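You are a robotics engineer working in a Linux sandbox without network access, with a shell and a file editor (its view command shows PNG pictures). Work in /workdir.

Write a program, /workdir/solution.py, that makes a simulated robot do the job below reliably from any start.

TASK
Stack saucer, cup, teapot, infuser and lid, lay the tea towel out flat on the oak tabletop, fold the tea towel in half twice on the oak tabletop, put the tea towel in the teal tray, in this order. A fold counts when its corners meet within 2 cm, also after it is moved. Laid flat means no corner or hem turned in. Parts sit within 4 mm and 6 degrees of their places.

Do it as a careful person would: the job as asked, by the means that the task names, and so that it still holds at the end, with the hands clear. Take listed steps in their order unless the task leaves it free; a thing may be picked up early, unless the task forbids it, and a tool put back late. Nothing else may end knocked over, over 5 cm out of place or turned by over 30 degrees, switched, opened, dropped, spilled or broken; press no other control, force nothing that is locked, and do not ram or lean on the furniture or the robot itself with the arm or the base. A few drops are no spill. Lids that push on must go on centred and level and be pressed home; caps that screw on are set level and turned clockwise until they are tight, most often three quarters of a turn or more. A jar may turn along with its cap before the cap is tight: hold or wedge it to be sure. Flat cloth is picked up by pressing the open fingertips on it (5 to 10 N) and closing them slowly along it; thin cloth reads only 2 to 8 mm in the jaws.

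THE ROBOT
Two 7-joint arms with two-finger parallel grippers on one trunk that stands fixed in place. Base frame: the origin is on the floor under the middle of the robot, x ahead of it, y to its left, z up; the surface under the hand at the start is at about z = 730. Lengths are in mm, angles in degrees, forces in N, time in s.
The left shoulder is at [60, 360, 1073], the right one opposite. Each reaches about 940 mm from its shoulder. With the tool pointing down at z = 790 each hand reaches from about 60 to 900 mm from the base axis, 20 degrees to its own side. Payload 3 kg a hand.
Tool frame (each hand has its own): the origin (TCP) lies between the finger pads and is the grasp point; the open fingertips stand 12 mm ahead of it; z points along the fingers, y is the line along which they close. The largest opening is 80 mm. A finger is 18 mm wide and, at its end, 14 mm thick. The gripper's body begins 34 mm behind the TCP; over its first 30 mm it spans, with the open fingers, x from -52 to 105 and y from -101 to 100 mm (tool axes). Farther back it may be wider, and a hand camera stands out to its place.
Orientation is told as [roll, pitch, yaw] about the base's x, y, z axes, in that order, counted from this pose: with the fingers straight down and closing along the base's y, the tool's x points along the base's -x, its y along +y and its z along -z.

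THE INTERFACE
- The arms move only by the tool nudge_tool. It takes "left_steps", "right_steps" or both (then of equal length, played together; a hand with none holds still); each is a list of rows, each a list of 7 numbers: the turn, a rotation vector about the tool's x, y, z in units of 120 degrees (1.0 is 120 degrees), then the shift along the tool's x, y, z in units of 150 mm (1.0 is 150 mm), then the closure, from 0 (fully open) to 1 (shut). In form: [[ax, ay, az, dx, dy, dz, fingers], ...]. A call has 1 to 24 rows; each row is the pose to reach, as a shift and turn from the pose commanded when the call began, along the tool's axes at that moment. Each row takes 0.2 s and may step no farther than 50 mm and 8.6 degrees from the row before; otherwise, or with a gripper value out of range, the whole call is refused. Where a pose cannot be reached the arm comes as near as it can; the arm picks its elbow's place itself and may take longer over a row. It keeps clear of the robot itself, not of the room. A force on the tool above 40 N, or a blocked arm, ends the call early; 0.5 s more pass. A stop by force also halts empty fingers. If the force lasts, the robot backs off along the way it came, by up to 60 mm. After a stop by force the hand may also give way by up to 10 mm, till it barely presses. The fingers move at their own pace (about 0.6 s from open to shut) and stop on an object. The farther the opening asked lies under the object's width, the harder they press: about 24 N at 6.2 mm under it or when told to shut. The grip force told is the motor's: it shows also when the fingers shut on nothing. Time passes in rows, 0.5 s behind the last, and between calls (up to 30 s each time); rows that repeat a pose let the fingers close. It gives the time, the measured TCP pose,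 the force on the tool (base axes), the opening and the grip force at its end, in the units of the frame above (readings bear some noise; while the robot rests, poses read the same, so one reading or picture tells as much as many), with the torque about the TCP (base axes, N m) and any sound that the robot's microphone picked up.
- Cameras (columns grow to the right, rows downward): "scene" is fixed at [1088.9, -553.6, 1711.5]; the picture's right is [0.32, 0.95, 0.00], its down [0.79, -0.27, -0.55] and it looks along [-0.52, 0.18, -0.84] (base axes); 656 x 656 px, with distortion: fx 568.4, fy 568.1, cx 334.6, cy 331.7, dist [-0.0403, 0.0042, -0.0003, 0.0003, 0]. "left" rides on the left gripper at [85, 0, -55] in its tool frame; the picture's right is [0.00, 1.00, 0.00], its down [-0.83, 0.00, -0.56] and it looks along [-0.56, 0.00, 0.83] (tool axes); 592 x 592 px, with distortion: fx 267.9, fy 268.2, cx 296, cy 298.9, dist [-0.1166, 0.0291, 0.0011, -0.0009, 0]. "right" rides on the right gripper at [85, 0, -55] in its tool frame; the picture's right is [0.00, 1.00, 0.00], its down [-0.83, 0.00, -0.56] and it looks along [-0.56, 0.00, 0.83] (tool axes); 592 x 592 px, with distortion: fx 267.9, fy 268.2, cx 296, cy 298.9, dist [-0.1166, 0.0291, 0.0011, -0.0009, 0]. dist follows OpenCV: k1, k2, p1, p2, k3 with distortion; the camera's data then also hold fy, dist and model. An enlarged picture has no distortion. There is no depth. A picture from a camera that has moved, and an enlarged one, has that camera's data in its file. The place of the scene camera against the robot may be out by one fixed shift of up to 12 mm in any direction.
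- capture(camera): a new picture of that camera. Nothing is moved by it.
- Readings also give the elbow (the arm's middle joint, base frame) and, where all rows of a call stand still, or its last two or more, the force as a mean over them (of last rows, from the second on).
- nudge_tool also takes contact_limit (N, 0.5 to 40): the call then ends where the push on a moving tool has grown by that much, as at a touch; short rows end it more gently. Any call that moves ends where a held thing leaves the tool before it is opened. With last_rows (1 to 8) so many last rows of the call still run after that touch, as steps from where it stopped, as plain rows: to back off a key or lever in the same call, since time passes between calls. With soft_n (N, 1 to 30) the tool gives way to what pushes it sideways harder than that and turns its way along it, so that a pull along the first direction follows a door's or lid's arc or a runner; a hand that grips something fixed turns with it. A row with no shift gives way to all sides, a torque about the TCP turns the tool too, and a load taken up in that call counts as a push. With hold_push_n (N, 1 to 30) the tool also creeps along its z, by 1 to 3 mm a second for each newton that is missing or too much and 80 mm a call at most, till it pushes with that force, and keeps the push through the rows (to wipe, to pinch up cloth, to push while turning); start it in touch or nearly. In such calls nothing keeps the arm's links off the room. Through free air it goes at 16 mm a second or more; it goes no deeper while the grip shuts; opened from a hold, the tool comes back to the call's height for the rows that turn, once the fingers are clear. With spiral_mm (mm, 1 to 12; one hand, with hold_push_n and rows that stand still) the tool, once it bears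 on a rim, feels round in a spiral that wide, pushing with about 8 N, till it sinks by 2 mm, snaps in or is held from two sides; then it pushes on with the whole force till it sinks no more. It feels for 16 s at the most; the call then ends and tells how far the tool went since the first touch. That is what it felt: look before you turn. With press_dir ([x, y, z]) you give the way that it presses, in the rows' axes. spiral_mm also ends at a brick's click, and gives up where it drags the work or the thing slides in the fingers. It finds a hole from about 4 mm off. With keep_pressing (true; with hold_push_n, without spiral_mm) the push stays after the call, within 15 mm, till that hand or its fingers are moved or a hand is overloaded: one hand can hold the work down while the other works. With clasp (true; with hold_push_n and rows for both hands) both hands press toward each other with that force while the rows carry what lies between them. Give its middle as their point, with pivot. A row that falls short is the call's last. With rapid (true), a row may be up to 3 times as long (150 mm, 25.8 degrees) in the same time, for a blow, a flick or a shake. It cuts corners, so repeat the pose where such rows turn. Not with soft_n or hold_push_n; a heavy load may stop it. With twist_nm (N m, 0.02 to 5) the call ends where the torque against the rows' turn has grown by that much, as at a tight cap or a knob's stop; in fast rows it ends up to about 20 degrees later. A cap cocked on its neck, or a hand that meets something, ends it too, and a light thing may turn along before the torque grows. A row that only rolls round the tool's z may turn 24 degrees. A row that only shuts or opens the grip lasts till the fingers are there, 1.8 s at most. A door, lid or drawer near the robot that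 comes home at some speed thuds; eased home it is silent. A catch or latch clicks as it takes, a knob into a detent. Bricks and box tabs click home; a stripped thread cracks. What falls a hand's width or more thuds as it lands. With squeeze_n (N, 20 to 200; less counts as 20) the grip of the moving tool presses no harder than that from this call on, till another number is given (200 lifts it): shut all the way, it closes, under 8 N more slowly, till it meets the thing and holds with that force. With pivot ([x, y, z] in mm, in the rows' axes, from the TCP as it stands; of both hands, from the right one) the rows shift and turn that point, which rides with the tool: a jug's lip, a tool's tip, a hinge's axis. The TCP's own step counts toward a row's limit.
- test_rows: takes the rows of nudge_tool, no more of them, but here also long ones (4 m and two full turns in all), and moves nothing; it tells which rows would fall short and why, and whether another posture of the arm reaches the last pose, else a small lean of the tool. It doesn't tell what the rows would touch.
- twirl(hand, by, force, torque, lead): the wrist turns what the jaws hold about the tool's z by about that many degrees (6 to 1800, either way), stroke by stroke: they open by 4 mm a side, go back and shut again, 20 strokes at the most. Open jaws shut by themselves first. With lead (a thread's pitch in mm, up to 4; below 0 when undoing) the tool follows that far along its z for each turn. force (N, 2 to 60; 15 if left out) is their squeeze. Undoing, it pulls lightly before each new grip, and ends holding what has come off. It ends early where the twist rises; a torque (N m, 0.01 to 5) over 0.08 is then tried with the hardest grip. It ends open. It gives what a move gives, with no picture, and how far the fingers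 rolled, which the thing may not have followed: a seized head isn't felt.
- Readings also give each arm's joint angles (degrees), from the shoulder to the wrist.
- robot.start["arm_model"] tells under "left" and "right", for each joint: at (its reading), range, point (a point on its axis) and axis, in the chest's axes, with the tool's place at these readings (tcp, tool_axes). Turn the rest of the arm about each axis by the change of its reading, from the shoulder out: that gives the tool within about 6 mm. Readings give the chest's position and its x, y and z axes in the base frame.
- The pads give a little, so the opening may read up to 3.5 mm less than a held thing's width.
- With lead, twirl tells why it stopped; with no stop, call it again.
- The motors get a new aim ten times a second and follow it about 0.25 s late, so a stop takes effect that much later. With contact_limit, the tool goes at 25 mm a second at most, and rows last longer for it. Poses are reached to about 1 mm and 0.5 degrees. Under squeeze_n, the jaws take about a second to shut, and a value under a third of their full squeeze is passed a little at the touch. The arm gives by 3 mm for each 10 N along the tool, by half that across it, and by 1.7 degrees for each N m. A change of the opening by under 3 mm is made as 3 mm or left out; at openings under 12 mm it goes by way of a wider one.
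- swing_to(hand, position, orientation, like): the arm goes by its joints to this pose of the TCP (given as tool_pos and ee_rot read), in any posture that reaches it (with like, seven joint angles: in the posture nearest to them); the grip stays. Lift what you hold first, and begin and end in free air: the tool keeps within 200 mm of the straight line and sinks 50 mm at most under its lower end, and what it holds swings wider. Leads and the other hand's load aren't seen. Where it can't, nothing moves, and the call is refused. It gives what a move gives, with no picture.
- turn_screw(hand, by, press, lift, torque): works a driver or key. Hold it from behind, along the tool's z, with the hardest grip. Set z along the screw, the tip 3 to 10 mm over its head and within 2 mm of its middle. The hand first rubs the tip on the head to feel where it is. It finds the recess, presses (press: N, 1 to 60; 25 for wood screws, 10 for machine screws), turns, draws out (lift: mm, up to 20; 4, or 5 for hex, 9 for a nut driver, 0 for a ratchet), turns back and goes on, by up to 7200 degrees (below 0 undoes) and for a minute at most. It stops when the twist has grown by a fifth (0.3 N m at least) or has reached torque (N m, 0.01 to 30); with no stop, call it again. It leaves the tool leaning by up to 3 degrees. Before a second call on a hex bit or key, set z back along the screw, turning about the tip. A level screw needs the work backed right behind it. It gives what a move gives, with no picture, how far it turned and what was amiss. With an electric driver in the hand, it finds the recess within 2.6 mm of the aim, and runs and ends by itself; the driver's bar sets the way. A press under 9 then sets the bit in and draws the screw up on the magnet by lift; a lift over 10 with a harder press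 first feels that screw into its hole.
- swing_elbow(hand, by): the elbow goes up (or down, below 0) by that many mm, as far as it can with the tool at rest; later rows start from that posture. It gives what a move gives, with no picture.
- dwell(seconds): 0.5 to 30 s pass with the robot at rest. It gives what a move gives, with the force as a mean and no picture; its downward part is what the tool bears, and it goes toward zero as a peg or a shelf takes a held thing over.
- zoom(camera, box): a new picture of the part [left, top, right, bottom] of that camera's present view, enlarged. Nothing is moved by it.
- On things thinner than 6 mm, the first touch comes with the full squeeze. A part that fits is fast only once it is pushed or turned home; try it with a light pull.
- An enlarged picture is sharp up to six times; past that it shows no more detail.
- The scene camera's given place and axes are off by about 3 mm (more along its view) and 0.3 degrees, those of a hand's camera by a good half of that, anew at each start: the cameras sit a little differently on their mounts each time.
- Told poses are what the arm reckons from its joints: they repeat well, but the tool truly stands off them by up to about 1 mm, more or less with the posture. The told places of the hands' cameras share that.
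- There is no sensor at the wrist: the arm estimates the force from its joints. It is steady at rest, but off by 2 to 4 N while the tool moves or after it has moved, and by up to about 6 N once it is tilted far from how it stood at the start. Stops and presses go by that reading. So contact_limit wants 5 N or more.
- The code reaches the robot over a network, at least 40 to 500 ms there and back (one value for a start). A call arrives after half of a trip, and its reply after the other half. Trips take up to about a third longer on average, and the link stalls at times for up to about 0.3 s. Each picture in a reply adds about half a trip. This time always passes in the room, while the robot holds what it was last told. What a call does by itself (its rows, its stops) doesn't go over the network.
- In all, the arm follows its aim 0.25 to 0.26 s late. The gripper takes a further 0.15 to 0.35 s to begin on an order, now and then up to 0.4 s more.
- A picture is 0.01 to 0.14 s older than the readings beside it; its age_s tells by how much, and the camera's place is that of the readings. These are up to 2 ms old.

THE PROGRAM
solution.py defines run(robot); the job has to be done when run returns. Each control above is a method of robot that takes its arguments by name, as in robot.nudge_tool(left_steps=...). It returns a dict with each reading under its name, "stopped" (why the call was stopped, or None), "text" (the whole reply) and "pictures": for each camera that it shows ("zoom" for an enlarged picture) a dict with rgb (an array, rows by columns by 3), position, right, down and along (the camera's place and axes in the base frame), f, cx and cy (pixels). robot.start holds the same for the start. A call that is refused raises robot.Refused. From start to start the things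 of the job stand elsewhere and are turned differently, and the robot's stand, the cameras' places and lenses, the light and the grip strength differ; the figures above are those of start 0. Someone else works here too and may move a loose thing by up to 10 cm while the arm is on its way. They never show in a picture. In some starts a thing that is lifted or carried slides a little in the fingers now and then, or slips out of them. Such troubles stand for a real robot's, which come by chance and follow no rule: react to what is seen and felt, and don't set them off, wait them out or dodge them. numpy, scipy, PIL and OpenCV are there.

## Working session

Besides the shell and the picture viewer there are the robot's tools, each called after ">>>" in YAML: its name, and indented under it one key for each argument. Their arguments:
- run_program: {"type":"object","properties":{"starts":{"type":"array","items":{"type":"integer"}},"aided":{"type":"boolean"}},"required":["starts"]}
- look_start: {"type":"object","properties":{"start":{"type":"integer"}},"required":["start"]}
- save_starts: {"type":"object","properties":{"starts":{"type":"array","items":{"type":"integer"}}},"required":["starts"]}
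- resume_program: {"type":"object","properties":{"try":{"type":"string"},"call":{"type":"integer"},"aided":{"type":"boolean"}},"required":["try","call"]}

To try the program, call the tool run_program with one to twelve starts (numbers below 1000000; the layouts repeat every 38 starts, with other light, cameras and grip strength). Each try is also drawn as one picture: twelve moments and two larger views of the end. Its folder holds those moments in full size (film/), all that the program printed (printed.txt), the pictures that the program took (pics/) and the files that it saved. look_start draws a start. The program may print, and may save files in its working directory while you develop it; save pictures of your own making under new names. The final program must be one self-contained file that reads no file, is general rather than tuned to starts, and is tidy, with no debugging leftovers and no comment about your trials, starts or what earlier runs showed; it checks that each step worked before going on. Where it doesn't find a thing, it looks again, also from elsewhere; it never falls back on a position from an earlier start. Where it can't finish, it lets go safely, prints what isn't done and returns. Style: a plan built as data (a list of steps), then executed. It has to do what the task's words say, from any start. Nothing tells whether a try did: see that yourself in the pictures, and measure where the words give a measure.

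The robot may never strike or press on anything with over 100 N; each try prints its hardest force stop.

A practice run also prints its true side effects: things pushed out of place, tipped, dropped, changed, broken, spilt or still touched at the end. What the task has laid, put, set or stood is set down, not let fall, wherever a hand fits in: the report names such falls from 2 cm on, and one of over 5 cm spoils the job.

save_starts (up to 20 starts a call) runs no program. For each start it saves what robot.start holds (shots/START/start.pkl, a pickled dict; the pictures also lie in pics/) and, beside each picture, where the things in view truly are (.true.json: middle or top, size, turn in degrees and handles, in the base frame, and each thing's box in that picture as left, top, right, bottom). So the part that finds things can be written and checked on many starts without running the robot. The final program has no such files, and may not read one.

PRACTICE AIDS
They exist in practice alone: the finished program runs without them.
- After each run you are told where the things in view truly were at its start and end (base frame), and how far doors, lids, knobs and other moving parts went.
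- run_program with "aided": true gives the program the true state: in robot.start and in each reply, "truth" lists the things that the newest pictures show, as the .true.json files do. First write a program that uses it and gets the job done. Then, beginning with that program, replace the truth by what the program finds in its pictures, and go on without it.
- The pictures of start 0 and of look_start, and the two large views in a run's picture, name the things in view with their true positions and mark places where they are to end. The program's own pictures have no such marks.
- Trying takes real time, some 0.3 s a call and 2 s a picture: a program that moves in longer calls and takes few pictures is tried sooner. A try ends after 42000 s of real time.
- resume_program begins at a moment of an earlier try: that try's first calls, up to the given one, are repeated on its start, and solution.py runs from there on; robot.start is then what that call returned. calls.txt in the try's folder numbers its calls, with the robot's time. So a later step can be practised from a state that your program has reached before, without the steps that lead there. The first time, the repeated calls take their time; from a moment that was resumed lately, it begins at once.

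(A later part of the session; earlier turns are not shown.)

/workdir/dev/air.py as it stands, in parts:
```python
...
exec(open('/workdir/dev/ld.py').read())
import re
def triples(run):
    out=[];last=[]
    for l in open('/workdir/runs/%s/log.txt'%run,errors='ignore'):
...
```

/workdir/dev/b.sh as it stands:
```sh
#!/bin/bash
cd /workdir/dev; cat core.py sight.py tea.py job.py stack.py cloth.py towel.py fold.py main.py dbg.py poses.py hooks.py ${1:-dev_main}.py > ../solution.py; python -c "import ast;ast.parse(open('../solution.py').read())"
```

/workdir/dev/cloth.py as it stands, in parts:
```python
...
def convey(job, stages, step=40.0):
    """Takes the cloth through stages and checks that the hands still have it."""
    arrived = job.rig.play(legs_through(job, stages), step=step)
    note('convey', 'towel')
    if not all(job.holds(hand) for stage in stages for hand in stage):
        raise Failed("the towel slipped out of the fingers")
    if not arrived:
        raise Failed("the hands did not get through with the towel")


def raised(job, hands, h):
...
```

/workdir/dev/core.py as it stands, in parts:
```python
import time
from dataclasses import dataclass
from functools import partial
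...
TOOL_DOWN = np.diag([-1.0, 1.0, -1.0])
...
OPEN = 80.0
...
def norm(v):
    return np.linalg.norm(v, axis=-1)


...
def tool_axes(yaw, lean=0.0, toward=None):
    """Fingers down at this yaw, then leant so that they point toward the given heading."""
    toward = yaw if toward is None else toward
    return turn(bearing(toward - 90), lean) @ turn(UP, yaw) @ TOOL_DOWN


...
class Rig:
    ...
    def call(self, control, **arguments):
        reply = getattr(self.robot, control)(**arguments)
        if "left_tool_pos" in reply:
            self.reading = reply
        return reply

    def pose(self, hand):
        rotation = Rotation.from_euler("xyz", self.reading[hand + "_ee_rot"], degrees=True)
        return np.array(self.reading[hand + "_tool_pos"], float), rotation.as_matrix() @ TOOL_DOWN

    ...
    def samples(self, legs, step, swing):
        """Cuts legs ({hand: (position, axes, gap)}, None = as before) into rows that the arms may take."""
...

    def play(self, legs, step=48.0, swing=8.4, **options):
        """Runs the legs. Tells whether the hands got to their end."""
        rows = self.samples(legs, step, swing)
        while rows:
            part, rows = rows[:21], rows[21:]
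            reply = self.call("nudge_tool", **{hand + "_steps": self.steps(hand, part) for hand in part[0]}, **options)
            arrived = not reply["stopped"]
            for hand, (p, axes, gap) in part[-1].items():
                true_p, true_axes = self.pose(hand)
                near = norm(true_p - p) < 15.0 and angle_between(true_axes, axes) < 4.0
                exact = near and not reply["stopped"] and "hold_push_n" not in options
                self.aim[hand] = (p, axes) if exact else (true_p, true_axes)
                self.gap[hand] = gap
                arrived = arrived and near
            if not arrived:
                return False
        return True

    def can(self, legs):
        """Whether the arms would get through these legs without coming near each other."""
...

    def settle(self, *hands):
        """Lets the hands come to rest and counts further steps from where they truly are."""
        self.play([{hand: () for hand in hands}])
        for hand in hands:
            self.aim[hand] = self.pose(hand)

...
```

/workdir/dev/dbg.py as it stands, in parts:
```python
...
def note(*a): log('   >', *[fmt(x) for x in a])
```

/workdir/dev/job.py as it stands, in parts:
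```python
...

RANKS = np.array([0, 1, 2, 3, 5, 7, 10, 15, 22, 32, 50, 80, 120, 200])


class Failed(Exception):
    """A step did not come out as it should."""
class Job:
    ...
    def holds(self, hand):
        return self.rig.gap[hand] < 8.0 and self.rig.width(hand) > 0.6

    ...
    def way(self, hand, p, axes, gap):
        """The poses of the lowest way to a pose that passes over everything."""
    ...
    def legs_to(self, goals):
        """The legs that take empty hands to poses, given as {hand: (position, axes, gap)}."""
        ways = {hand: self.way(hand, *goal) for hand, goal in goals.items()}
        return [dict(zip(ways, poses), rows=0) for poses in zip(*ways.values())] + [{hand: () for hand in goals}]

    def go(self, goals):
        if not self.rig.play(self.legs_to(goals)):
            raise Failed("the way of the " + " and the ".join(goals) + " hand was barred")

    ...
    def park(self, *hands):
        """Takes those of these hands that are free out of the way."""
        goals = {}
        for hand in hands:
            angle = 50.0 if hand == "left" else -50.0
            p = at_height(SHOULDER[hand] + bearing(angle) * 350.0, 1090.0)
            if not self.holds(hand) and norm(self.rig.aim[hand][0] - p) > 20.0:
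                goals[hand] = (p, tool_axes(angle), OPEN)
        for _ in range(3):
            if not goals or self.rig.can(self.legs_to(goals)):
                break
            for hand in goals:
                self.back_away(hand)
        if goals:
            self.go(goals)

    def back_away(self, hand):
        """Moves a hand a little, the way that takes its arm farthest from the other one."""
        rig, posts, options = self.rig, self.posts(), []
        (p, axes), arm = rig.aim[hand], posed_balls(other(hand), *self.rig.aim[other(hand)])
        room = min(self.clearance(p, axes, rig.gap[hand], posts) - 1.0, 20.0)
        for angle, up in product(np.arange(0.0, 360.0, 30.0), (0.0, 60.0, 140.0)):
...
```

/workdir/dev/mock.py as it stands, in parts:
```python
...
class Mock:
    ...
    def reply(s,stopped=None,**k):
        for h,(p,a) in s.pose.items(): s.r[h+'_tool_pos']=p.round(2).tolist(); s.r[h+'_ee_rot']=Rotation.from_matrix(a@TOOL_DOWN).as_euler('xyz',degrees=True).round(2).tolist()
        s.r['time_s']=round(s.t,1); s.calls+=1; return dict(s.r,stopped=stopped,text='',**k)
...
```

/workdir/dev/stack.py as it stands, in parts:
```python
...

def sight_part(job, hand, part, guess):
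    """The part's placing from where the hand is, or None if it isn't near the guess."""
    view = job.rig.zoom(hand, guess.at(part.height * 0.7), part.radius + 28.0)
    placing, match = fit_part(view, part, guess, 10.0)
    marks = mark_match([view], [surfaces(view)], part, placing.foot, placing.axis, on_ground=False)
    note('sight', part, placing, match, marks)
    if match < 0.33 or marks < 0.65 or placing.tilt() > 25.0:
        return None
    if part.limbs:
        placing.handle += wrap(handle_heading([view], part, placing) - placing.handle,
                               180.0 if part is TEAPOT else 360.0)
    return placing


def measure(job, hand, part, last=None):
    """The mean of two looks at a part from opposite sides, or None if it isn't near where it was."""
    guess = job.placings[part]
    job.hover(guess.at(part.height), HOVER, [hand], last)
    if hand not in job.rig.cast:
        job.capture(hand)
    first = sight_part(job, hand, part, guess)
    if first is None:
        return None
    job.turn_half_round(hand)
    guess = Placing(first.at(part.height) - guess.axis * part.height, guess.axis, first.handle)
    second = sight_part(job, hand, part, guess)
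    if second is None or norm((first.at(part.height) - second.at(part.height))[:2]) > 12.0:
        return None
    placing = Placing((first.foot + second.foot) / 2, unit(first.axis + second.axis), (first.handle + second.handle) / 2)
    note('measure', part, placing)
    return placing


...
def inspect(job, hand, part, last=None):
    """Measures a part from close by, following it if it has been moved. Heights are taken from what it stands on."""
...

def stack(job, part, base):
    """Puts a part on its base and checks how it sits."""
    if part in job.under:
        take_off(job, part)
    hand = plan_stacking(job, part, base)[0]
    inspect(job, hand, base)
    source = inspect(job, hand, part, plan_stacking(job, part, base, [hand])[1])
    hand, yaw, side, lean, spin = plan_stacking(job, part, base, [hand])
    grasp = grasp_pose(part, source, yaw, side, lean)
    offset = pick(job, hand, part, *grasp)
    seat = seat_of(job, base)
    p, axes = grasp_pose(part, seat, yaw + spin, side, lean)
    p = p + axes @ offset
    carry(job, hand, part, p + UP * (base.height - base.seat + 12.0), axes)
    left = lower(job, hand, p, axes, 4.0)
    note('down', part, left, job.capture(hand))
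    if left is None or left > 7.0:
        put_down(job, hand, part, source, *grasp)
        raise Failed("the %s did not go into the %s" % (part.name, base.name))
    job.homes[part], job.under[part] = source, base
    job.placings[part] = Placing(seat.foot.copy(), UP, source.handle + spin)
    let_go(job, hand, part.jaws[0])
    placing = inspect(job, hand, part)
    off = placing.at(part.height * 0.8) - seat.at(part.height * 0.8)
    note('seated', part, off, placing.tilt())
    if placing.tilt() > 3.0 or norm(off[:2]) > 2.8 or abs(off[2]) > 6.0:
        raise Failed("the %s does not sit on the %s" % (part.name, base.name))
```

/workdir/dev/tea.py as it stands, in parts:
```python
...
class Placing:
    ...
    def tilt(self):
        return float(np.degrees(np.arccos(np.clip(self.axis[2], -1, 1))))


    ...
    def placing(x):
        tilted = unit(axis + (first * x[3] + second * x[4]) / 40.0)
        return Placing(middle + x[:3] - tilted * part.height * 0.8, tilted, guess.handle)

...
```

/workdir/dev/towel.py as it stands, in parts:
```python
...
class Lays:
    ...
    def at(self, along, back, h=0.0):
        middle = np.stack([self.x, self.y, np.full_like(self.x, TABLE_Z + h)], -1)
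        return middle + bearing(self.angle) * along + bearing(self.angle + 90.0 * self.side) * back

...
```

```bash
cd /workdir/dev; mkdir -p b062; cp core.py job.py stack.py cloth.py towel.py fold.py main.py hooks.py b062/; python - <<'E'
import re
def sub(f, a, b, n=1):
    s=open(f).read(); assert s.count(a)>=1, (f,a); open(f,'w').write(s.replace(a,b) if n==0 else s.replace(a,b,n))
sub('core.py','import time\n','import re\nimport time\n')
sub('core.py','''    def play(self, legs, step=48.0, swing=8.4, **options):
        """Runs the legs. Tells whether the hands got to their end."""
        rows = self.samples(legs, step, swing)
''','''    def play(self, legs, step=48.0, swing=8.4, persist=0, **options):
        """Runs the legs and tells whether the hands got to their end.

        Soft cloth that shifts in the fingers can end a call as if it were lost; persist goes on so many times.
        """
        rows = self.samples(legs, step, swing)
''')
sub('core.py','''            if not arrived:
                return False
        return True
''','''            lost = re.search(r"row (\\d+).*left the tool", reply["stopped"] or "")
            if lost and persist:
                return self.play(part[min(int(lost[1]), len(part)) - 1:] + rows, step, swing, persist - 1, **options)
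            if not arrived:
                return False
        return True
''')
# park
sub('job.py','''            if not self.holds(hand) and norm(self.rig.aim[hand][0] - p) > 20.0:
                goals[hand] = (p, tool_axes(angle), OPEN)
        for _ in range(3):
            if not goals or self.rig.can(self.legs_to(goals)):
                break
            for hand in goals:
                self.back_away(hand)
        if goals:
            self.go(goals)
''','''            if not self.holds(hand) and norm(self.rig.aim[hand][0] - p) > 20.0:
                goals[hand] = (p, tool_axes(angle), OPEN)
        for _ in range(3):
            if not goals or self.rig.can(self.legs_to(goals)):
                break
            for hand in goals:
                self.back_away(hand)
        if goals:
            self.rig.play(self.legs_to(goals))
        for hand, (p, axes, _) in goals.items():
            if norm(self.rig.aim[hand][0] - p) > 200.0:
                raise Failed("the way of the %s hand was barred" % hand)
            if norm(self.rig.aim[hand][0] - p) > 5.0 or abs(self.rig.reading[hand + "_joint angles"][2]) > 55.0:
                self.rig.swing(hand, p, axes, EASY_POSTURE)
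''')
sub('job.py','''RANKS = np.array([0, 1, 2, 3, 5, 7, 10, 15, 22, 32, 50, 80, 120, 200])
''','''RANKS = np.array([0, 1, 2, 3, 5, 7, 10, 15, 22, 32, 50, 80, 120, 200])
EASY_POSTURE = [-30.0, -42.0, -20.0, 148.0, -14.0, 70.0, 12.0]
''')
sub('job.py','"""Takes those of these hands that are free out of the way."""','"""Takes those of these hands that are free out of the way, and brings an elbow back that has drifted."""')
sub('core.py','''    def settle(self, *hands):''','''    def swing(self, hand, p, axes, posture):
        """Goes by the joints to a pose in free air, in the posture nearest to the given one, if there is a way."""
        orientation = Rotation.from_matrix(axes @ TOOL_DOWN).as_euler("xyz", degrees=True)
        try:
            self.call("swing_to", hand=hand, position=p.tolist(), orientation=orientation.tolist(), like=posture)
        except self.robot.Refused:
            return
        self.aim[hand] = self.pose(hand)

    def settle(self, *hands):''')
# stack
sub('stack.py','''def sight_part(job, hand, part, guess):
    """The part's placing from where the hand is, or None if it isn't near the guess."""''','''def sight_part(job, hand, part, guess, likeness):
    """The part's placing from where the hand is, or None if nothing so much like it is near the guess."""''')
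sub('stack.py','if match < 0.33 or marks < 0.65 or placing.tilt() > 25.0:','if match < 0.33 or marks < likeness or placing.tilt() > 25.0:')
sub('stack.py','first = sight_part(job, hand, part, guess)','first = sight_part(job, hand, part, guess, 0.58)')
sub('stack.py','second = sight_part(job, hand, part, guess)','second = sight_part(job, hand, part, guess, 0.25)')
sub('stack.py','''    placing = inspect(job, hand, part)
    off = placing.at(part.height * 0.8) - seat.at(part.height * 0.8)
    note('seated', part, off, placing.tilt())
    if placing.tilt() > 3.0 or norm(off[:2]) > 2.8 or abs(off[2]) > 6.0:
        raise Failed("the %s does not sit on the %s" % (part.name, base.name))''','''    if not any(sits(inspect(job, hand, part), part, seat, left < 2.2) for _ in range(2)):
        raise Failed("the %s does not sit on the %s" % (part.name, base.name))''')
sub('stack.py','''def stack(job, part, base):''','''def sits(placing, part, seat, sank_home):
    """Whether a part is on its seat. One that sank home and stands level may have taken its base along a little."""
    off = placing.at(part.height * 0.8) - seat.at(part.height * 0.8)
    note('seated', part, off, placing.tilt())
    shifted_together = sank_home and placing.tilt() < 2.5 and norm(off[:2]) < 14.0
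    return placing.tilt() < 3.2 and abs(off[2]) < 6.0 and (norm(off[:2]) < 3.0 or shifted_together)


def stack(job, part, base):''')
E
grep -h "> down \(teapot\|infuser\|lid\)" ../runs/062_*/log.txt | sed 's/\[true.*y[-0-9]* / /' | awk '{printf "%s %s %s|",$3,$4,$5}'; grep -n "swing_to" ../runs/0*/log.txt | head -3 | cut -c1-250; sed -n 1,89p mock.py
```

```text
teapot t0] 1.20|infuser t0] 1.70|lid t0] -0.20|teapot t0] -0.50|infuser t0] 0.90|lid t0] 0.10|teapot t0] -0.70|infuser t0] 3.60|lid t0] 0.00|teapot t0] -0.10|infuser t1] 1.90|lid t0] 0.30|teapot t0] 0.00|infuser t0] 0.70|lid t0] -0.30|teapot t0] 0.70|infuser t0] 1.30|lid t0] 0.30|teapot t0] 0.10|infuser t0] 2.60|lid t0] 0.00|teapot t0] 0.30|infuser t0] 0.50|teapot t0] 0.50|infuser t0] 1.90|lid t0] 0.10|teapot t0] 0.26|infuser t0] 1.50|lid t0] 0.20|teapot t5] 5.40|teapot t0] -0.40|infuser t0] 2.70|lid t0] 0.20|teapot t0] -1.10|infuser t0] 1.10|lid t0] 0.00|# smoke test of solution.py on a kinematics-free mock robot: python dev/mock.py START [-v]
import sys, pickle, json, inspect as insp, numpy as np, cv2, time
from scipy.spatial.transform import Rotation
G={'__name__':'sol'}; exec(compile(open('/workdir/solution.py').read(),'solution.py','exec'),G)
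globals().update({k:G[k] for k in ('Frame','TOOL_DOWN','CAMERA_AT','CAMERA_AXES','UP','Placing','PARTS','bearing','norm','unit','at_height')})
N=int(sys.argv[1]); S=pickle.load(open('/workdir/shots/%d/start.pkl'%N,'rb')); T={}
for c in ('scene','left','right'):
    d=json.load(open('/workdir/shots/%d/pics/000_%s.true.json'%(N,c)))
    for t in (d if isinstance(d,list) else d['things']): T[t['name']]=t
t=T['oak tabletop']; TB=Frame(np.array(t.get('top',t.get('centre')),float),t['yaw']+90)
def rect(u,v,a,b): return TB.at(u+np.array([-a,a,a,-a])/2,v+np.array([-b,-b,b,b])/2)
class Mock:
    class Refused(Exception): pass
    def __init__(s):
        s.start=dict(S,truth=list(T.values())); s.r={k:v for k,v in S.items() if k not in('pictures','truth')}; s.t=0; s.state='heap'; s.rounds=0; s.calls=0
        s.pose={h:(np.array(S[h+'_tool_pos'],float),Rotation.from_euler('xyz',S[h+'_ee_rot'],degrees=True).as_matrix()@TOOL_DOWN) for h in('left','right')}
    def reply(s,stopped=None,**k):
        for h,(p,a) in s.pose.items(): s.r[h+'_tool_pos']=p.round(2).tolist(); s.r[h+'_ee_rot']=Rotation.from_matrix(a@TOOL_DOWN).as_euler('xyz',degrees=True).round(2).tolist()
        s.r['time_s']=round(s.t,1); s.calls+=1; return dict(s.r,stopped=stopped,text='',**k)
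    def frames(s): return {f.function:f.frame.f_locals for f in insp.stack(0)}
    def nudge_tool(s,**k):
        F=s.frames(); stopped=None
        for h in('left','right'):
            rows=k.get(h+'_steps')
            if not rows: continue
            R=np.array(rows); assert 1<=len(R)<=24 and R.shape[1]==7 and np.isfinite(R).all()
            assert norm(np.diff(np.vstack([np.zeros(3),R[:,3:6]*150]),axis=0)).max()<=(150.01 if k.get('rapid') else 50.01)
            q=Rotation.from_rotvec(np.vstack([np.zeros(3),R[:,:3]*120]),degrees=True); d=(q[:-1].inv()*q[1:]).as_rotvec(degrees=True)
            assert np.all((norm(d)<(25.8 if k.get('rapid') else 8.61))|((norm(d[:,:2])<1e-3)&(norm(d)<24))),d
            p,a=s.pose[h]; r=R[-1].copy()
            if 'stretch' in F: stopped='touch'; r[3:6]*=max(0,1-(30 if F['stretch']['longest']>400 else 60)/2/norm(r[3:6]*150))
            if 'lower' in F and 'contact_limit' in k: stopped='touch'; r[3:6]*=1-F['lower']['beyond']/norm(r[3:6]*150)
            p,a=p+a@r[3:6]*150,a@q[-1].as_matrix()
            if 'hold_push_n' in k: p=at_height(p,744.)
            s.pose[h]=(p,a); w=80*(1-r[6]); part=next((f['part'] for f in F.values() if isinstance(f.get('part'),G['Part'])),None)
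            s.r[h+'_width']=w if w>1 else part.jaws[1] if part and part.jaws else 2.0
            if 'lay_fold' in F: s.lay=(F['lay_fold'].get('lay'),F['lay_fold']['hang'])
        s.t+=0.2*len(R)+0.8
        if 'release' in F and F['release']['hands']: s.dropped=s.pose[F['release']['hands'][0]][0]
        if 'spread' in F and 'stretch' in F: s.rounds+=1
        for name in('spread','draw_onto_table','fold_across','fold_again','put_away'):
            if name in F and 'release' in F and 'move_folded' not in F: s.state=name
        return s.reply(stopped)
    def test_rows(s,**k):
        assert all(len(v)<=24 for v in k.values()); return {'text':''}
    def dwell(s,**k): return s.reply()
    def towel(s):
        F=s.frames()
        if 'take_next_corner' in F:
            f=F['take_next_corner']; tip=at_height(f['place'],730); p=at_height(f['held'],730); w=np.cross(UP,unit(p-tip))*np.sign(np.cross(p-tip,TB.u)[2])*150
            return np.array([tip,p,tip+w])
        J=G['JOB'][0]
        def fr(a,b): return Frame(J.towel,J.crease).at(np.array([-a,a,a,-a])/2,np.array([-b,-b,b,b])/2)
        if s.state=='draw_onto_table' and s.rounds==1: return np.array([TB.at(-276,-160),TB.at(60,-160),TB.at(116,-100),TB.at(116,110),TB.at(-276,110)])
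        if s.state=='fold_across' or (s.state=='fold_again' and 'bring_within_reach' in F): return fr(199,275)
        if s.state=='fold_again': return fr(140,198)
        if s.state=='put_away': return G['tray_frame'](J).at(np.array([-99,99,99,-99]),np.array([-70,-70,70,70]))
        if s.state=='heap': return TB.at([-70,-105,-20,80,-10],[30,-75,-40,100,70])
        return rect(-120,G['lane'](J),340,270) if s.state=='spread' else rect(-80,G['lane'](J),397,273)
    def capture(s,camera,name=None):
        pic=dict(S['pictures'][camera])
        if camera!='scene':
            p,a=s.pose[camera]; ax=CAMERA_AXES@a.T; pic.update(position=p+a@CAMERA_AT,right=ax[0],down=ax[1],along=ax[2])
        n=pic['rgb'].shape[0]; px=np.stack(np.meshgrid(np.arange(n),np.arange(n)),-1).reshape(-1,1,2).astype(np.float32)
        xy=cv2.undistortPoints(px,np.array([[pic['f'],0,pic['cx']],[0,pic['fy'],pic['cy']],[0,0,1]]),np.array(pic['dist'],float))[:,0]
        ray=np.c_[xy,np.ones(len(xy))]@np.array([pic['right'],pic['down'],pic['along']]); o=np.array(pic['position'])
        rgb=np.full((n*n,3),90,np.uint8)
        for poly,h,col in((rect(0,0,572,840),0,(185,144,98)),(rect(-71,278,350,240),14,(150,95,62)),(rect(-80,-300,250,182),35,(50,125,125)),(s.towel(),2,(190,200,70))):
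            P=o+ray*((730+h-o[2])/np.minimum(ray[:,2:],-1e-3)); m=np.zeros((1500,1500),np.uint8)
            cv2.fillPoly(m,[((poly[:,:2]+[200,900])*16).astype(np.int32)],1,shift=4); ij=np.clip(np.round(P[:,:2]+[200,900]),0,1499).astype(int)
            rgb[m[ij[:,1],ij[:,0]]>0]=col
        F=s.frames()
        if 'take_lowest_corner' in F:
            top=s.pose[F['take_lowest_corner']['holder']][0]; L=400 if F['take_short_edge']['count']==0 else 450; tip=top+[40,-30,-L]
            V=G['View'](dict(pic,rgb=np.zeros((n,n,3),np.uint8))); m=np.full((n,n,3),90,np.uint8)
            for poly in ([tip,tip+[60,60,80],tip+[0,0,200],tip+[-60,-60,80]],): cv2.fillPoly(m,[V.project(np.array(poly)).astype(np.int32)],(190,200,70))
            rgb=m
        pic['rgb']=rgb.reshape(n,n,3); return s.reply(pictures={name or camera:pic})
    def zoom(s,camera,box): return s.capture(camera,'zoom')
AT=[(-176,230),(-41,230),(47,307),(-106,353),(-193,353)]
G['search_parts']=lambda views,parts,table,taken=():{p:Placing(TB.at(*AT[PARTS.index(p)],4.),UP) for p in parts}
G['handle_heading']=lambda v,p,pl: pl.handle or TB.angle+90
G['fit_part']=lambda v,p,g,search=6.:(Placing(g.foot.copy(),g.axis,g.handle),0.7)
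G['mark_match']=lambda *a,**k:0.9
G['study']=lambda job:None; G['START']=N; G['LIMIT']=900
if 'log' in G:
    cv2.imwrite=lambda *a:None; G['os'].makedirs=lambda *a,**k:None; G['open']=lambda *a:open('/dev/null','wb')
    G['log']=lambda *a: print(*[(str(x)[-700:] if 'Traceback' in str(x) else str(x))[:1500 if 'Traceback' in str(x) else 200] for x in a]) if '-v' in sys.argv or any(k in ' '.join(map(str,a)) for k in('FAILED','Traceback')) else None
m=Mock(); t=time.time(); G['run'](m); print(N,'state',m.state,'sim s',round(m.t),'calls',m.calls,'cpu %.0f'%(time.time()-t))
```

```bash
cd /workdir; ls; ls dev; wc -l dev/*.py; cat dev/b.sh; cat dev/core.py
```

```text
dev
old
pics
runs
shots
solution.py
start0
view
air.py
b.sh
b062
cloth.py
cloth_061.py
core.py
crop.py
dbg.py
dev_main.py
e1.py
e10.py
e11.py
e12.py
e13.py
e14.py
e2.py
e20.py
e21.py
e22.py
e23.py
e24.py
e25.py
e26.py
e27.py
e28.py
e29.py
e3.py
e30.py
e31.py
e32.py
e33.py
e4.py
e5.py
e6.py
e7.py
e8.py
e9.py
ex.py
f1.py
fake.py
fold.py
fold_061.py
hooks.py
ik.py
job.py
k.txt
ld.py
lib0.py
m.sh
m1.py
m2.py
main.py
mock.py
mont.py
p1.py
p10.py
p11.py
p12.py
p13.py
p14.py
p15.py
p2.py
p3.py
p4.py
p5.py
p6.py
p7.py
p8.py
p9.py
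plan1.py
plan2.py
plan3.py
poses.py
s.sh
show.py
sight.py
stack.py
summ.py
summ2.py
tea.py
top.py
towel.py
towel_061.py
towel_oldfold.py
tv.py
x.sh
x27.py
x28.py
x29.py
    26 dev/air.py
   388 dev/cloth.py
   382 dev/cloth_061.py
   377 dev/core.py
    11 dev/crop.py
    71 dev/dbg.py
     6 dev/dev_main.py
    12 dev/e1.py
    22 dev/e10.py
    19 dev/e11.py
    18 dev/e12.py
    11 dev/e13.py
    34 dev/e14.py
    48 dev/e2.py
    45 dev/e20.py
    15 dev/e21.py
    22 dev/e22.py
    19 dev/e23.py
    25 dev/e24.py
    57 dev/e25.py
    83 dev/e26.py
    96 dev/e27.py
   107 dev/e28.py
   105 dev/e29.py
    42 dev/e3.py
    25 dev/e30.py
     7 dev/e31.py
    18 dev/e32.py
    25 dev/e33.py
    20 dev/e4.py
    10 dev/e5.py
    13 dev/e6.py
    16 dev/e7.py
    19 dev/e8.py
    26 dev/e9.py
    53 dev/ex.py
    47 dev/f1.py
    34 dev/fake.py
   184 dev/fold.py
   172 dev/fold_061.py
    26 dev/hooks.py
    23 dev/ik.py
   211 dev/job.py
    36 dev/ld.py
    60 dev/lib0.py
    11 dev/m1.py
    21 dev/m2.py
    52 dev/main.py
    89 dev/mock.py
    10 dev/mont.py
    30 dev/p1.py
     9 dev/p10.py
    10 dev/p11.py
    14 dev/p12.py
    16 dev/p13.py
     8 dev/p14.py
     9 dev/p15.py
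    23 dev/p2.py
    25 dev/p3.py
    10 dev/p4.py
     9 dev/p5.py
    18 dev/p6.py
    18 dev/p7.py
     9 dev/p8.py
    16 dev/p9.py
    25 dev/plan1.py
    11 dev/plan2.py
     9 dev/plan3.py
    20 dev/poses.py
    11 dev/show.py
   128 dev/sight.py
   233 dev/stack.py
    22 dev/summ.py
    17 dev/summ2.py
   192 dev/tea.py
    25 dev/top.py
   453 dev/towel.py
   410 dev/towel_061.py
    82 dev/towel_oldfold.py
    18 dev/tv.py
    49 dev/x27.py
    60 dev/x28.py
    58 dev/x29.py
  5296 total
#!/bin/bash
cd /workdir/dev; cat core.py sight.py tea.py job.py stack.py cloth.py towel.py fold.py main.py dbg.py poses.py hooks.py ${1:-dev_main}.py > ../solution.py; python -c "import ast;ast.parse(open('../solution.py').read())"
import re
import time
from dataclasses import dataclass
from functools import partial
from itertools import combinations, product

import cv2
import numpy as np
from scipy import ndimage, optimize
from scipy.spatial.transform import Rotation

HANDS = ("left", "right")
TABLE_Z = 730.0
UP = np.array([0.0, 0.0, 1.0])
TOOL_DOWN = np.diag([-1.0, 1.0, -1.0])
SHOULDER = {"left": np.array([60.0, 360.0, 1073.0]), "right": np.array([60.0, -360.0, 1073.0])}
CAMERA_AT = np.array([85.0, 0.0, -55.0])
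CAMERA_AXES = np.array([[0.0, 1.0, 0.0], [-0.8281, 0.0, -0.5606], [-0.5606, 0.0, 0.8281]])
TIP = 12.0
OPEN = 80.0
HAND_BODY = np.array([(x, y, z) for x in (-35, 35) for y in (-101, -50, 0, 50, 101) for z in (-34, -100)]
                     + [(x, y, z) for x in (-52, 70, 105) for y in (-22, 22) for z in (-34, -85)]
                     + [(55 * np.cos(a), 55 * np.sin(a), z) for a in np.arange(8) * np.pi / 4 for z in (-140, -210)])
BALLS = np.array([50.0, 50.0, 42.0, 55.0, 62.0, 65.0, 60.0, 60.0, 65.0, 70.0, 85.0])
LEANS = np.array(sorted(np.arange(-36.0, 66.0, 4.0), key=abs))
IMPOSSIBLE = 1e4


# ---------------------------------------------------------------- geometry

def norm(v):
    return np.linalg.norm(v, axis=-1)


def unit(v):
    v = np.asarray(v, float)
    return v / np.maximum(norm(v), 1e-9)[..., None]


def wrap(angle, period=360.0):
    return (angle + period / 2) % period - period / 2


def heading(v):
    return np.degrees(np.arctan2(v[..., 1], v[..., 0]))


def bearing(angle):
    angle = np.radians(angle)
    return np.stack([np.cos(angle), np.sin(angle), 0.0 * angle], -1)


def lacking(value, wanted, scale=10.0):
    """A cost that grows as a value falls short of what is wanted."""
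    return (np.maximum(wanted - value, 0.0) / scale) ** 2


def ramp(x, low, high):
    return np.clip((x - low) / (high - low), 0.0, 1.0)


def at_height(p, z):
    return np.asarray(p, float) * [1.0, 1.0, 0.0] + UP * z


def turn(axis, angle):
    x, y, z = unit(axis)
    cross = np.array([[0.0, -z, y], [z, 0.0, -x], [-y, x, 0.0]])
    return np.eye(3) + np.sin(np.radians(angle)) * cross + (1 - np.cos(np.radians(angle))) * cross @ cross


def tipped(axis):
    """The shortest turn that takes the vertical to this axis."""
    return turn((-axis[1], axis[0], 0.0), np.degrees(np.arccos(np.clip(axis[2], -1, 1))))


def angle_between(a, b):
    return float(np.degrees(Rotation.from_matrix(a.T @ b).magnitude()))


def tool_axes(yaw, lean=0.0, toward=None):
    """Fingers down at this yaw, then leant so that they point toward the given heading."""
    toward = yaw if toward is None else toward
    return turn(bearing(toward - 90), lean) @ turn(UP, yaw) @ TOOL_DOWN


def yaw_of(axes):
    """The yaw that tool_axes was given for these axes."""
    return heading(tipped(-axes[:, 2]).T @ axes[:, 1]) - 90.0


def other(hand):
    return "left" if hand == "right" else "right"


def azimuth(hand, p):
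    return heading(p - SHOULDER[hand])


def wrist_roll(hand, p, yaw):
    """How far the last joint stands from the middle of its range at this yaw (it ends at 164)."""
    return wrap(yaw - azimuth(hand, p) - (45.0 if hand == "right" else -45.0))


def wrist_centre(hand, p, pointing):
    """Where the arm's wrist is when the fingers point this way at p."""
    forearm = unit(bearing(azimuth(hand, p - 207.0 * pointing)) - 0.3 * UP)
    return p - 207.0 * pointing - 88.0 * unit(forearm - pointing * np.sum(forearm * pointing, -1, keepdims=True))


def spare_reach(hand, p, pointing=-UP):
    """How far the arm is from being fully stretched or fully bent."""
    distance = norm(wrist_centre(hand, p, pointing) - SHOULDER[hand])
    return np.minimum(distance - 228.0, 712.0 - distance)


def strain(hand, p, axes):
    """A cost that grows as a pose nears the limits of the arm and is huge beyond them."""
    spare = (spare_reach(hand, p, axes[:, 2]) / 40.0, (160.0 - abs(wrist_roll(hand, p, yaw_of(axes)))) / 30.0)
    return sum(30.0 * lacking(x, 1.0, 1.0) + (x < 0) * IMPOSSIBLE for x in spare)


def pointing_for_reach(hand, p, aside=0.0):
    """The way the tool points at p with the least lean along the arm, and whether it reaches at all."""
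    p, leans = p[..., None, :], np.radians(LEANS)[:, None]
    pointings = unit(bearing(azimuth(hand, p)) * np.sin(leans) - UP * np.cos(leans) + (aside * np.ones(3))[..., None, :])
    spare = np.minimum(spare_reach(hand, p, pointings), 10.0)
    return np.take_along_axis(pointings, np.argmax(spare, -1)[..., None, None], -2)[..., 0, :], spare.max(-1) > 5.0


def leant_for_reach(hand, p, yaw, aside=0.0):
    return tipped(-pointing_for_reach(hand, p, aside)[0]) @ tool_axes(yaw)


def tool_sides(pointing, yaw):
    """The ways from a tool's axis to its camera and along which it closes."""
    across = unit(np.cross(bearing(yaw), pointing))
    return np.cross(across, pointing), across


def arm_balls(hand, p, pointing, yaw):
    """The middles of balls, with the radii BALLS, that cover the arm from the gripper to the shoulder."""
    shoulder, wrist = SHOULDER[hand], wrist_centre(hand, p, pointing)
    outward, distance = unit(wrist - shoulder), np.clip(norm(wrist - shoulder), 100.0, 718.0)[..., None]
    along = (326.0 ** 2 - 393.0 ** 2 + distance ** 2) / (2 * distance)
    elbow = shoulder + outward * along + unit(UP - outward * outward[..., 2:]) * np.sqrt(326.0 ** 2 - along ** 2)
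    body, (camera, across) = p - 66.0 * pointing, tool_sides(pointing, yaw)
    return np.stack(np.broadcast_arrays(body - 62.0 * across, body + 62.0 * across, body + 70.0 * camera,
                                        p - 130.0 * pointing, p - 207.0 * pointing, *np.linspace(wrist, elbow, 4),
                                        (elbow + shoulder) / 2, shoulder), -2)


def posed_balls(hand, p, axes):
    return arm_balls(hand, p, axes[:, 2], yaw_of(axes))


def arm_gap(first, second):
    """How far the balls of two arms stay apart; a single point stands for a shoulder."""
    radii = BALLS[:, None] + BALLS[-second.shape[-2]:]
    return (norm(first[..., :, None, :] - second[..., None, :, :]) - radii).min((-1, -2))


def crowding(first, second):
    """A cost that grows as the two arms near each other."""
    gap = arm_gap(first, second)
    return lacking(gap, 110.0, 12.0) + (gap < 12.0) * IMPOSSIBLE


def column_cost(balls):
    """A cost that grows as a hand nears the columns that the arms stand on."""
    hand = balls[..., :5, :]
    room = np.min([norm((hand - top)[..., :2]) - BALLS[:5] for top in SHOULDER.values()], 0)
    return lacking(np.maximum(room, hand[..., 2] - 1050.0).min(-1), 125.0, 3.0)


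def hand_points(p, axes, gap):
    """Points on the outside of the fingers, the gripper, its camera and the wrist."""
    fingers = [(x, side * (gap / 2 + y), z) for x in (-9, 9) for side in (-1, 1)
               for y, z in ((0, TIP), (14, TIP), (22, -15))]
    return p + np.vstack([fingers, HAND_BODY]) @ axes.T


# ---------------------------------------------------------------- cameras

class View:
    """A picture with its camera model. A hand's camera is given the opening of its fingers.

    tones holds redness, yellowness and brightness, all logarithmic so that shade changes only the last.
    """

    def __init__(self, picture, gap=None):
        self.rgb = np.asarray(picture["rgb"])
        self.origin = np.asarray(picture["position"], float)
        self.axes = np.array([picture["right"], picture["down"], picture["along"]], float)
        self.focal = np.array([picture["f"], picture.get("fy") or picture["f"]], float)
        self.centre = np.array([picture["cx"], picture["cy"]], float)
        dist = picture.get("dist")
        self.dist = np.zeros(5) if dist is None else np.asarray(dist, float)
        self.gap = gap
        r, g, b = np.moveaxis(np.log(cv2.GaussianBlur(self.rgb.astype(np.float32), (0, 0), 0.7) + 4.0), -1, 0)
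        self.tones = np.stack([r - g, g - b, (r + g + b) / 3], -1)

    def distort(self, xy):
        k1, k2, p1, p2, k3 = self.dist
        x, y = xy[..., 0], xy[..., 1]
        r2 = np.minimum(x * x + y * y, 6.0)
        k = 1 + r2 * (k1 + r2 * (k2 + r2 * k3))
        return np.stack([x * k + 2 * p1 * x * y + p2 * (r2 + 2 * x * x),
                         y * k + p1 * (r2 + 2 * y * y) + 2 * p2 * x * y], -1)

    def slopes(self, points):
        local = (np.asarray(points, float) - self.origin) @ self.axes.T
        return local[..., :2] / np.maximum(local[..., 2:], 1e-3)

    def project(self, points):
        return self.distort(self.slopes(points)) * self.focal + self.centre

    def sample(self, image, points):
        """The image's values at these points, and which of them lie in the picture clear of the hand."""
        xy = self.slopes(points)
        pixels = self.distort(xy) * self.focal + self.centre
        seen = np.all((pixels >= 1) & (pixels <= np.array(self.rgb.shape[1::-1]) - 2), -1)
        if self.gap is not None:
            across, down = np.abs(xy[..., 0]), xy[..., 1]
            beside = across * (100.0 - 45.0 * np.clip(down - 0.3, 0, 1)) - self.gap / 2
            seen &= (down < 0.2) | ((down < 0.72) & ((beside < -3.0) | (beside > 22.0 + 45.0 * (down - 0.2))))
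        flat = np.clip(pixels, -9, 9999).reshape(-1, 2).astype(np.float32)
        padded = np.resize(flat, (len(flat) // 1024 + 1, 1024, 2))
        values = cv2.remap(image, padded, None, cv2.INTER_LINEAR, borderMode=cv2.BORDER_REPLICATE)
        return values.reshape(-1, *image.shape[2:])[:len(flat)].reshape(seen.shape + image.shape[2:]), seen


# ---------------------------------------------------------------- motion

class Rig:
    """The robot, driven by absolute poses in the base frame."""

    def __init__(self, robot):
        self.robot = robot
        self.reading = robot.start
        self.aim = {hand: self.pose(hand) for hand in HANDS}
        self.gap = {hand: self.width(hand) if self.width(hand) > 10 else 0.0 for hand in HANDS}
        self.cast = {}

    def call(self, control, **arguments):
        reply = getattr(self.robot, control)(**arguments)
        if "left_tool_pos" in reply:
            self.reading = reply
        return reply

    def pose(self, hand):
        rotation = Rotation.from_euler("xyz", self.reading[hand + "_ee_rot"], degrees=True)
        return np.array(self.reading[hand + "_tool_pos"], float), rotation.as_matrix() @ TOOL_DOWN

    def width(self, hand):
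        return float(self.reading[hand + "_width"])

    def force(self, hand):
        return np.array(self.reading.get(hand + "_mean force", self.reading[hand + "_wrist_force"]), float)

    def view(self, camera, picture):
        view = View(picture, self.width(camera) if camera in HANDS else None)
        view.tones -= self.cast.get(camera, 0.0)
        return view

    def capture(self, camera):
        return self.view(camera, self.call("capture", camera=camera)["pictures"][camera])

    def zoom(self, hand, point, radius):
        """An enlarged picture of the hand's camera that shows so many mm round a point."""
        p, axes = self.pose(hand)
        lens = View(self.robot.start["pictures"][hand])
        local = CAMERA_AXES @ (axes.T @ (point - p) - CAMERA_AT)
        half = float(np.clip(lens.focal[0] * radius * norm(local) / local[2] ** 2, 50, 290))
        middle = np.clip(lens.distort(local[:2] / local[2]) * lens.focal + lens.centre, half, lens.rgb.shape[0] - half)
        box = [int(x) for x in (*(middle - half), *(middle + half))]
        return self.view(hand, self.call("zoom", camera=hand, box=box)["pictures"]["zoom"])

    def samples(self, legs, step, swing):
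        """Cuts legs ({hand: (position, axes, gap)}, None = as before) into rows that the arms may take."""
        hands = [hand for hand in HANDS if any(hand in leg for leg in legs)]
        now = {hand: (*self.aim[hand], self.gap[hand]) for hand in hands}
        rows = []
        for leg in legs:
            goal = {}
            for hand in hands:
                wanted = tuple(leg.get(hand, ())) + (None,) * 3
                goal[hand] = tuple(old if new is None else new for old, new in zip(now[hand], wanted))
            count = leg.get("rows", 1)
            for hand in hands:
                count = max(count, norm(goal[hand][0] - now[hand][0]) / step,
                            angle_between(now[hand][1], goal[hand][1]) / swing)
            count = int(np.ceil(count - 0.01))
            for share in np.arange(1, count + 1) / max(count, 1):
                row = {}
                for hand in hands:
                    (p, axes, gap), (q, goal_axes, goal_gap) = now[hand], goal[hand]
                    spin = Rotation.from_matrix(axes.T @ goal_axes).as_rotvec()
                    row[hand] = (p + (q - p) * share, axes @ Rotation.from_rotvec(spin * share).as_matrix(),
                                 gap + (goal_gap - gap) * share)
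                rows.append(row)
            now = goal
        return rows

    def steps(self, hand, rows):
        """A hand's rows as the robot takes them, with turns that go on past half a round."""
        (origin, base), spin, steps = self.aim[hand], np.zeros(3), []
        for p, axes, gap in (row[hand] for row in rows):
            short = Rotation.from_matrix(base.T @ axes).as_rotvec(degrees=True)
            spin = min(short, short - 360.0 * unit(short), key=lambda option: norm(option - spin))
            closure = np.clip(round(1 - gap / OPEN, 6), 0, 1)
            steps.append([float(v) for v in (*spin / 120.0, *base.T @ (p - origin) / 150.0, closure)])
        return steps

    def play(self, legs, step=48.0, swing=8.4, persist=0, **options):
        """Runs the legs and tells whether the hands got to their end.

        Soft cloth that shifts in the fingers can end a call as if it were lost; persist goes on so many times.
        """
        rows = self.samples(legs, step, swing)
        while rows:
            part, rows = rows[:21], rows[21:]
            reply = self.call("nudge_tool", **{hand + "_steps": self.steps(hand, part) for hand in part[0]}, **options)
            arrived = not reply["stopped"]
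            for hand, (p, axes, gap) in part[-1].items():
                true_p, true_axes = self.pose(hand)
                near = norm(true_p - p) < 15.0 and angle_between(true_axes, axes) < 4.0
                exact = near and not reply["stopped"] and "hold_push_n" not in options
                self.aim[hand] = (p, axes) if exact else (true_p, true_axes)
                self.gap[hand] = gap
                arrived = arrived and near
            lost = re.search(r"row (\d+).*left the tool", reply["stopped"] or "")
            if lost and persist:
                return self.play(part[min(int(lost[1]), len(part)) - 1:] + rows, step, swing, persist - 1, **options)
            if not arrived:
                return False
        return True

    def can(self, legs):
        """Whether the arms would get through these legs without coming near each other."""
        gaps = [arm_gap(*(posed_balls(hand, *row.get(hand, self.aim[hand])[:2]) for hand in HANDS))
                for row in [{}] + self.samples(legs, 60.0, 30.0)]
        if min(gaps) < min(5.0, gaps[0] - 3.0):
            return False
        rows = self.samples(legs, 1500.0, 200.0)[:24]
        reply = self.call("test_rows", **{hand + "_steps": self.steps(hand, rows) for hand in rows[0]})
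        return not any("would fall short" in key for key in reply)

    def swing(self, hand, p, axes, posture):
        """Goes by the joints to a pose in free air, in the posture nearest to the given one, if there is a way."""
        orientation = Rotation.from_matrix(axes @ TOOL_DOWN).as_euler("xyz", degrees=True)
        try:
            self.call("swing_to", hand=hand, position=p.tolist(), orientation=orientation.tolist(), like=posture)
        except self.robot.Refused:
            return
        self.aim[hand] = self.pose(hand)

    def settle(self, *hands):
        """Lets the hands come to rest and counts further steps from where they truly are."""
        self.play([{hand: () for hand in hands}])
        for hand in hands:
            self.aim[hand] = self.pose(hand)

    def route(self, hand, start, goal, gap=None, parts=4):
        """Poses from start to goal that keep off the shoulder and turn the wrist the way its joint allows."""
        ends = [(norm(p[:2] - SHOULDER[hand][:2]), azimuth(hand, p), p[2], wrist_roll(hand, p, yaw_of(axes)),
                 *axes[:, 2]) for p, axes in (start, goal)]
        poses = []
        for radius, angle, z, roll, *pointing in np.linspace(*np.array(ends), parts + 1)[1:-1]:
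            p = at_height(SHOULDER[hand] + bearing(angle) * radius, z)
            yaw = roll - wrist_roll(hand, p, 0.0)
            axes = tipped(-unit(pointing)) @ tool_axes(yaw)
            poses.append((p, axes if spare_reach(hand, p, axes[:, 2]) > 4.0 else leant_for_reach(hand, p, yaw), gap))
        return poses + [(*goal, gap)]

    def move(self, hand, *poses, **options):
        return self.play([{hand: pose} for pose in poses], **options)
```

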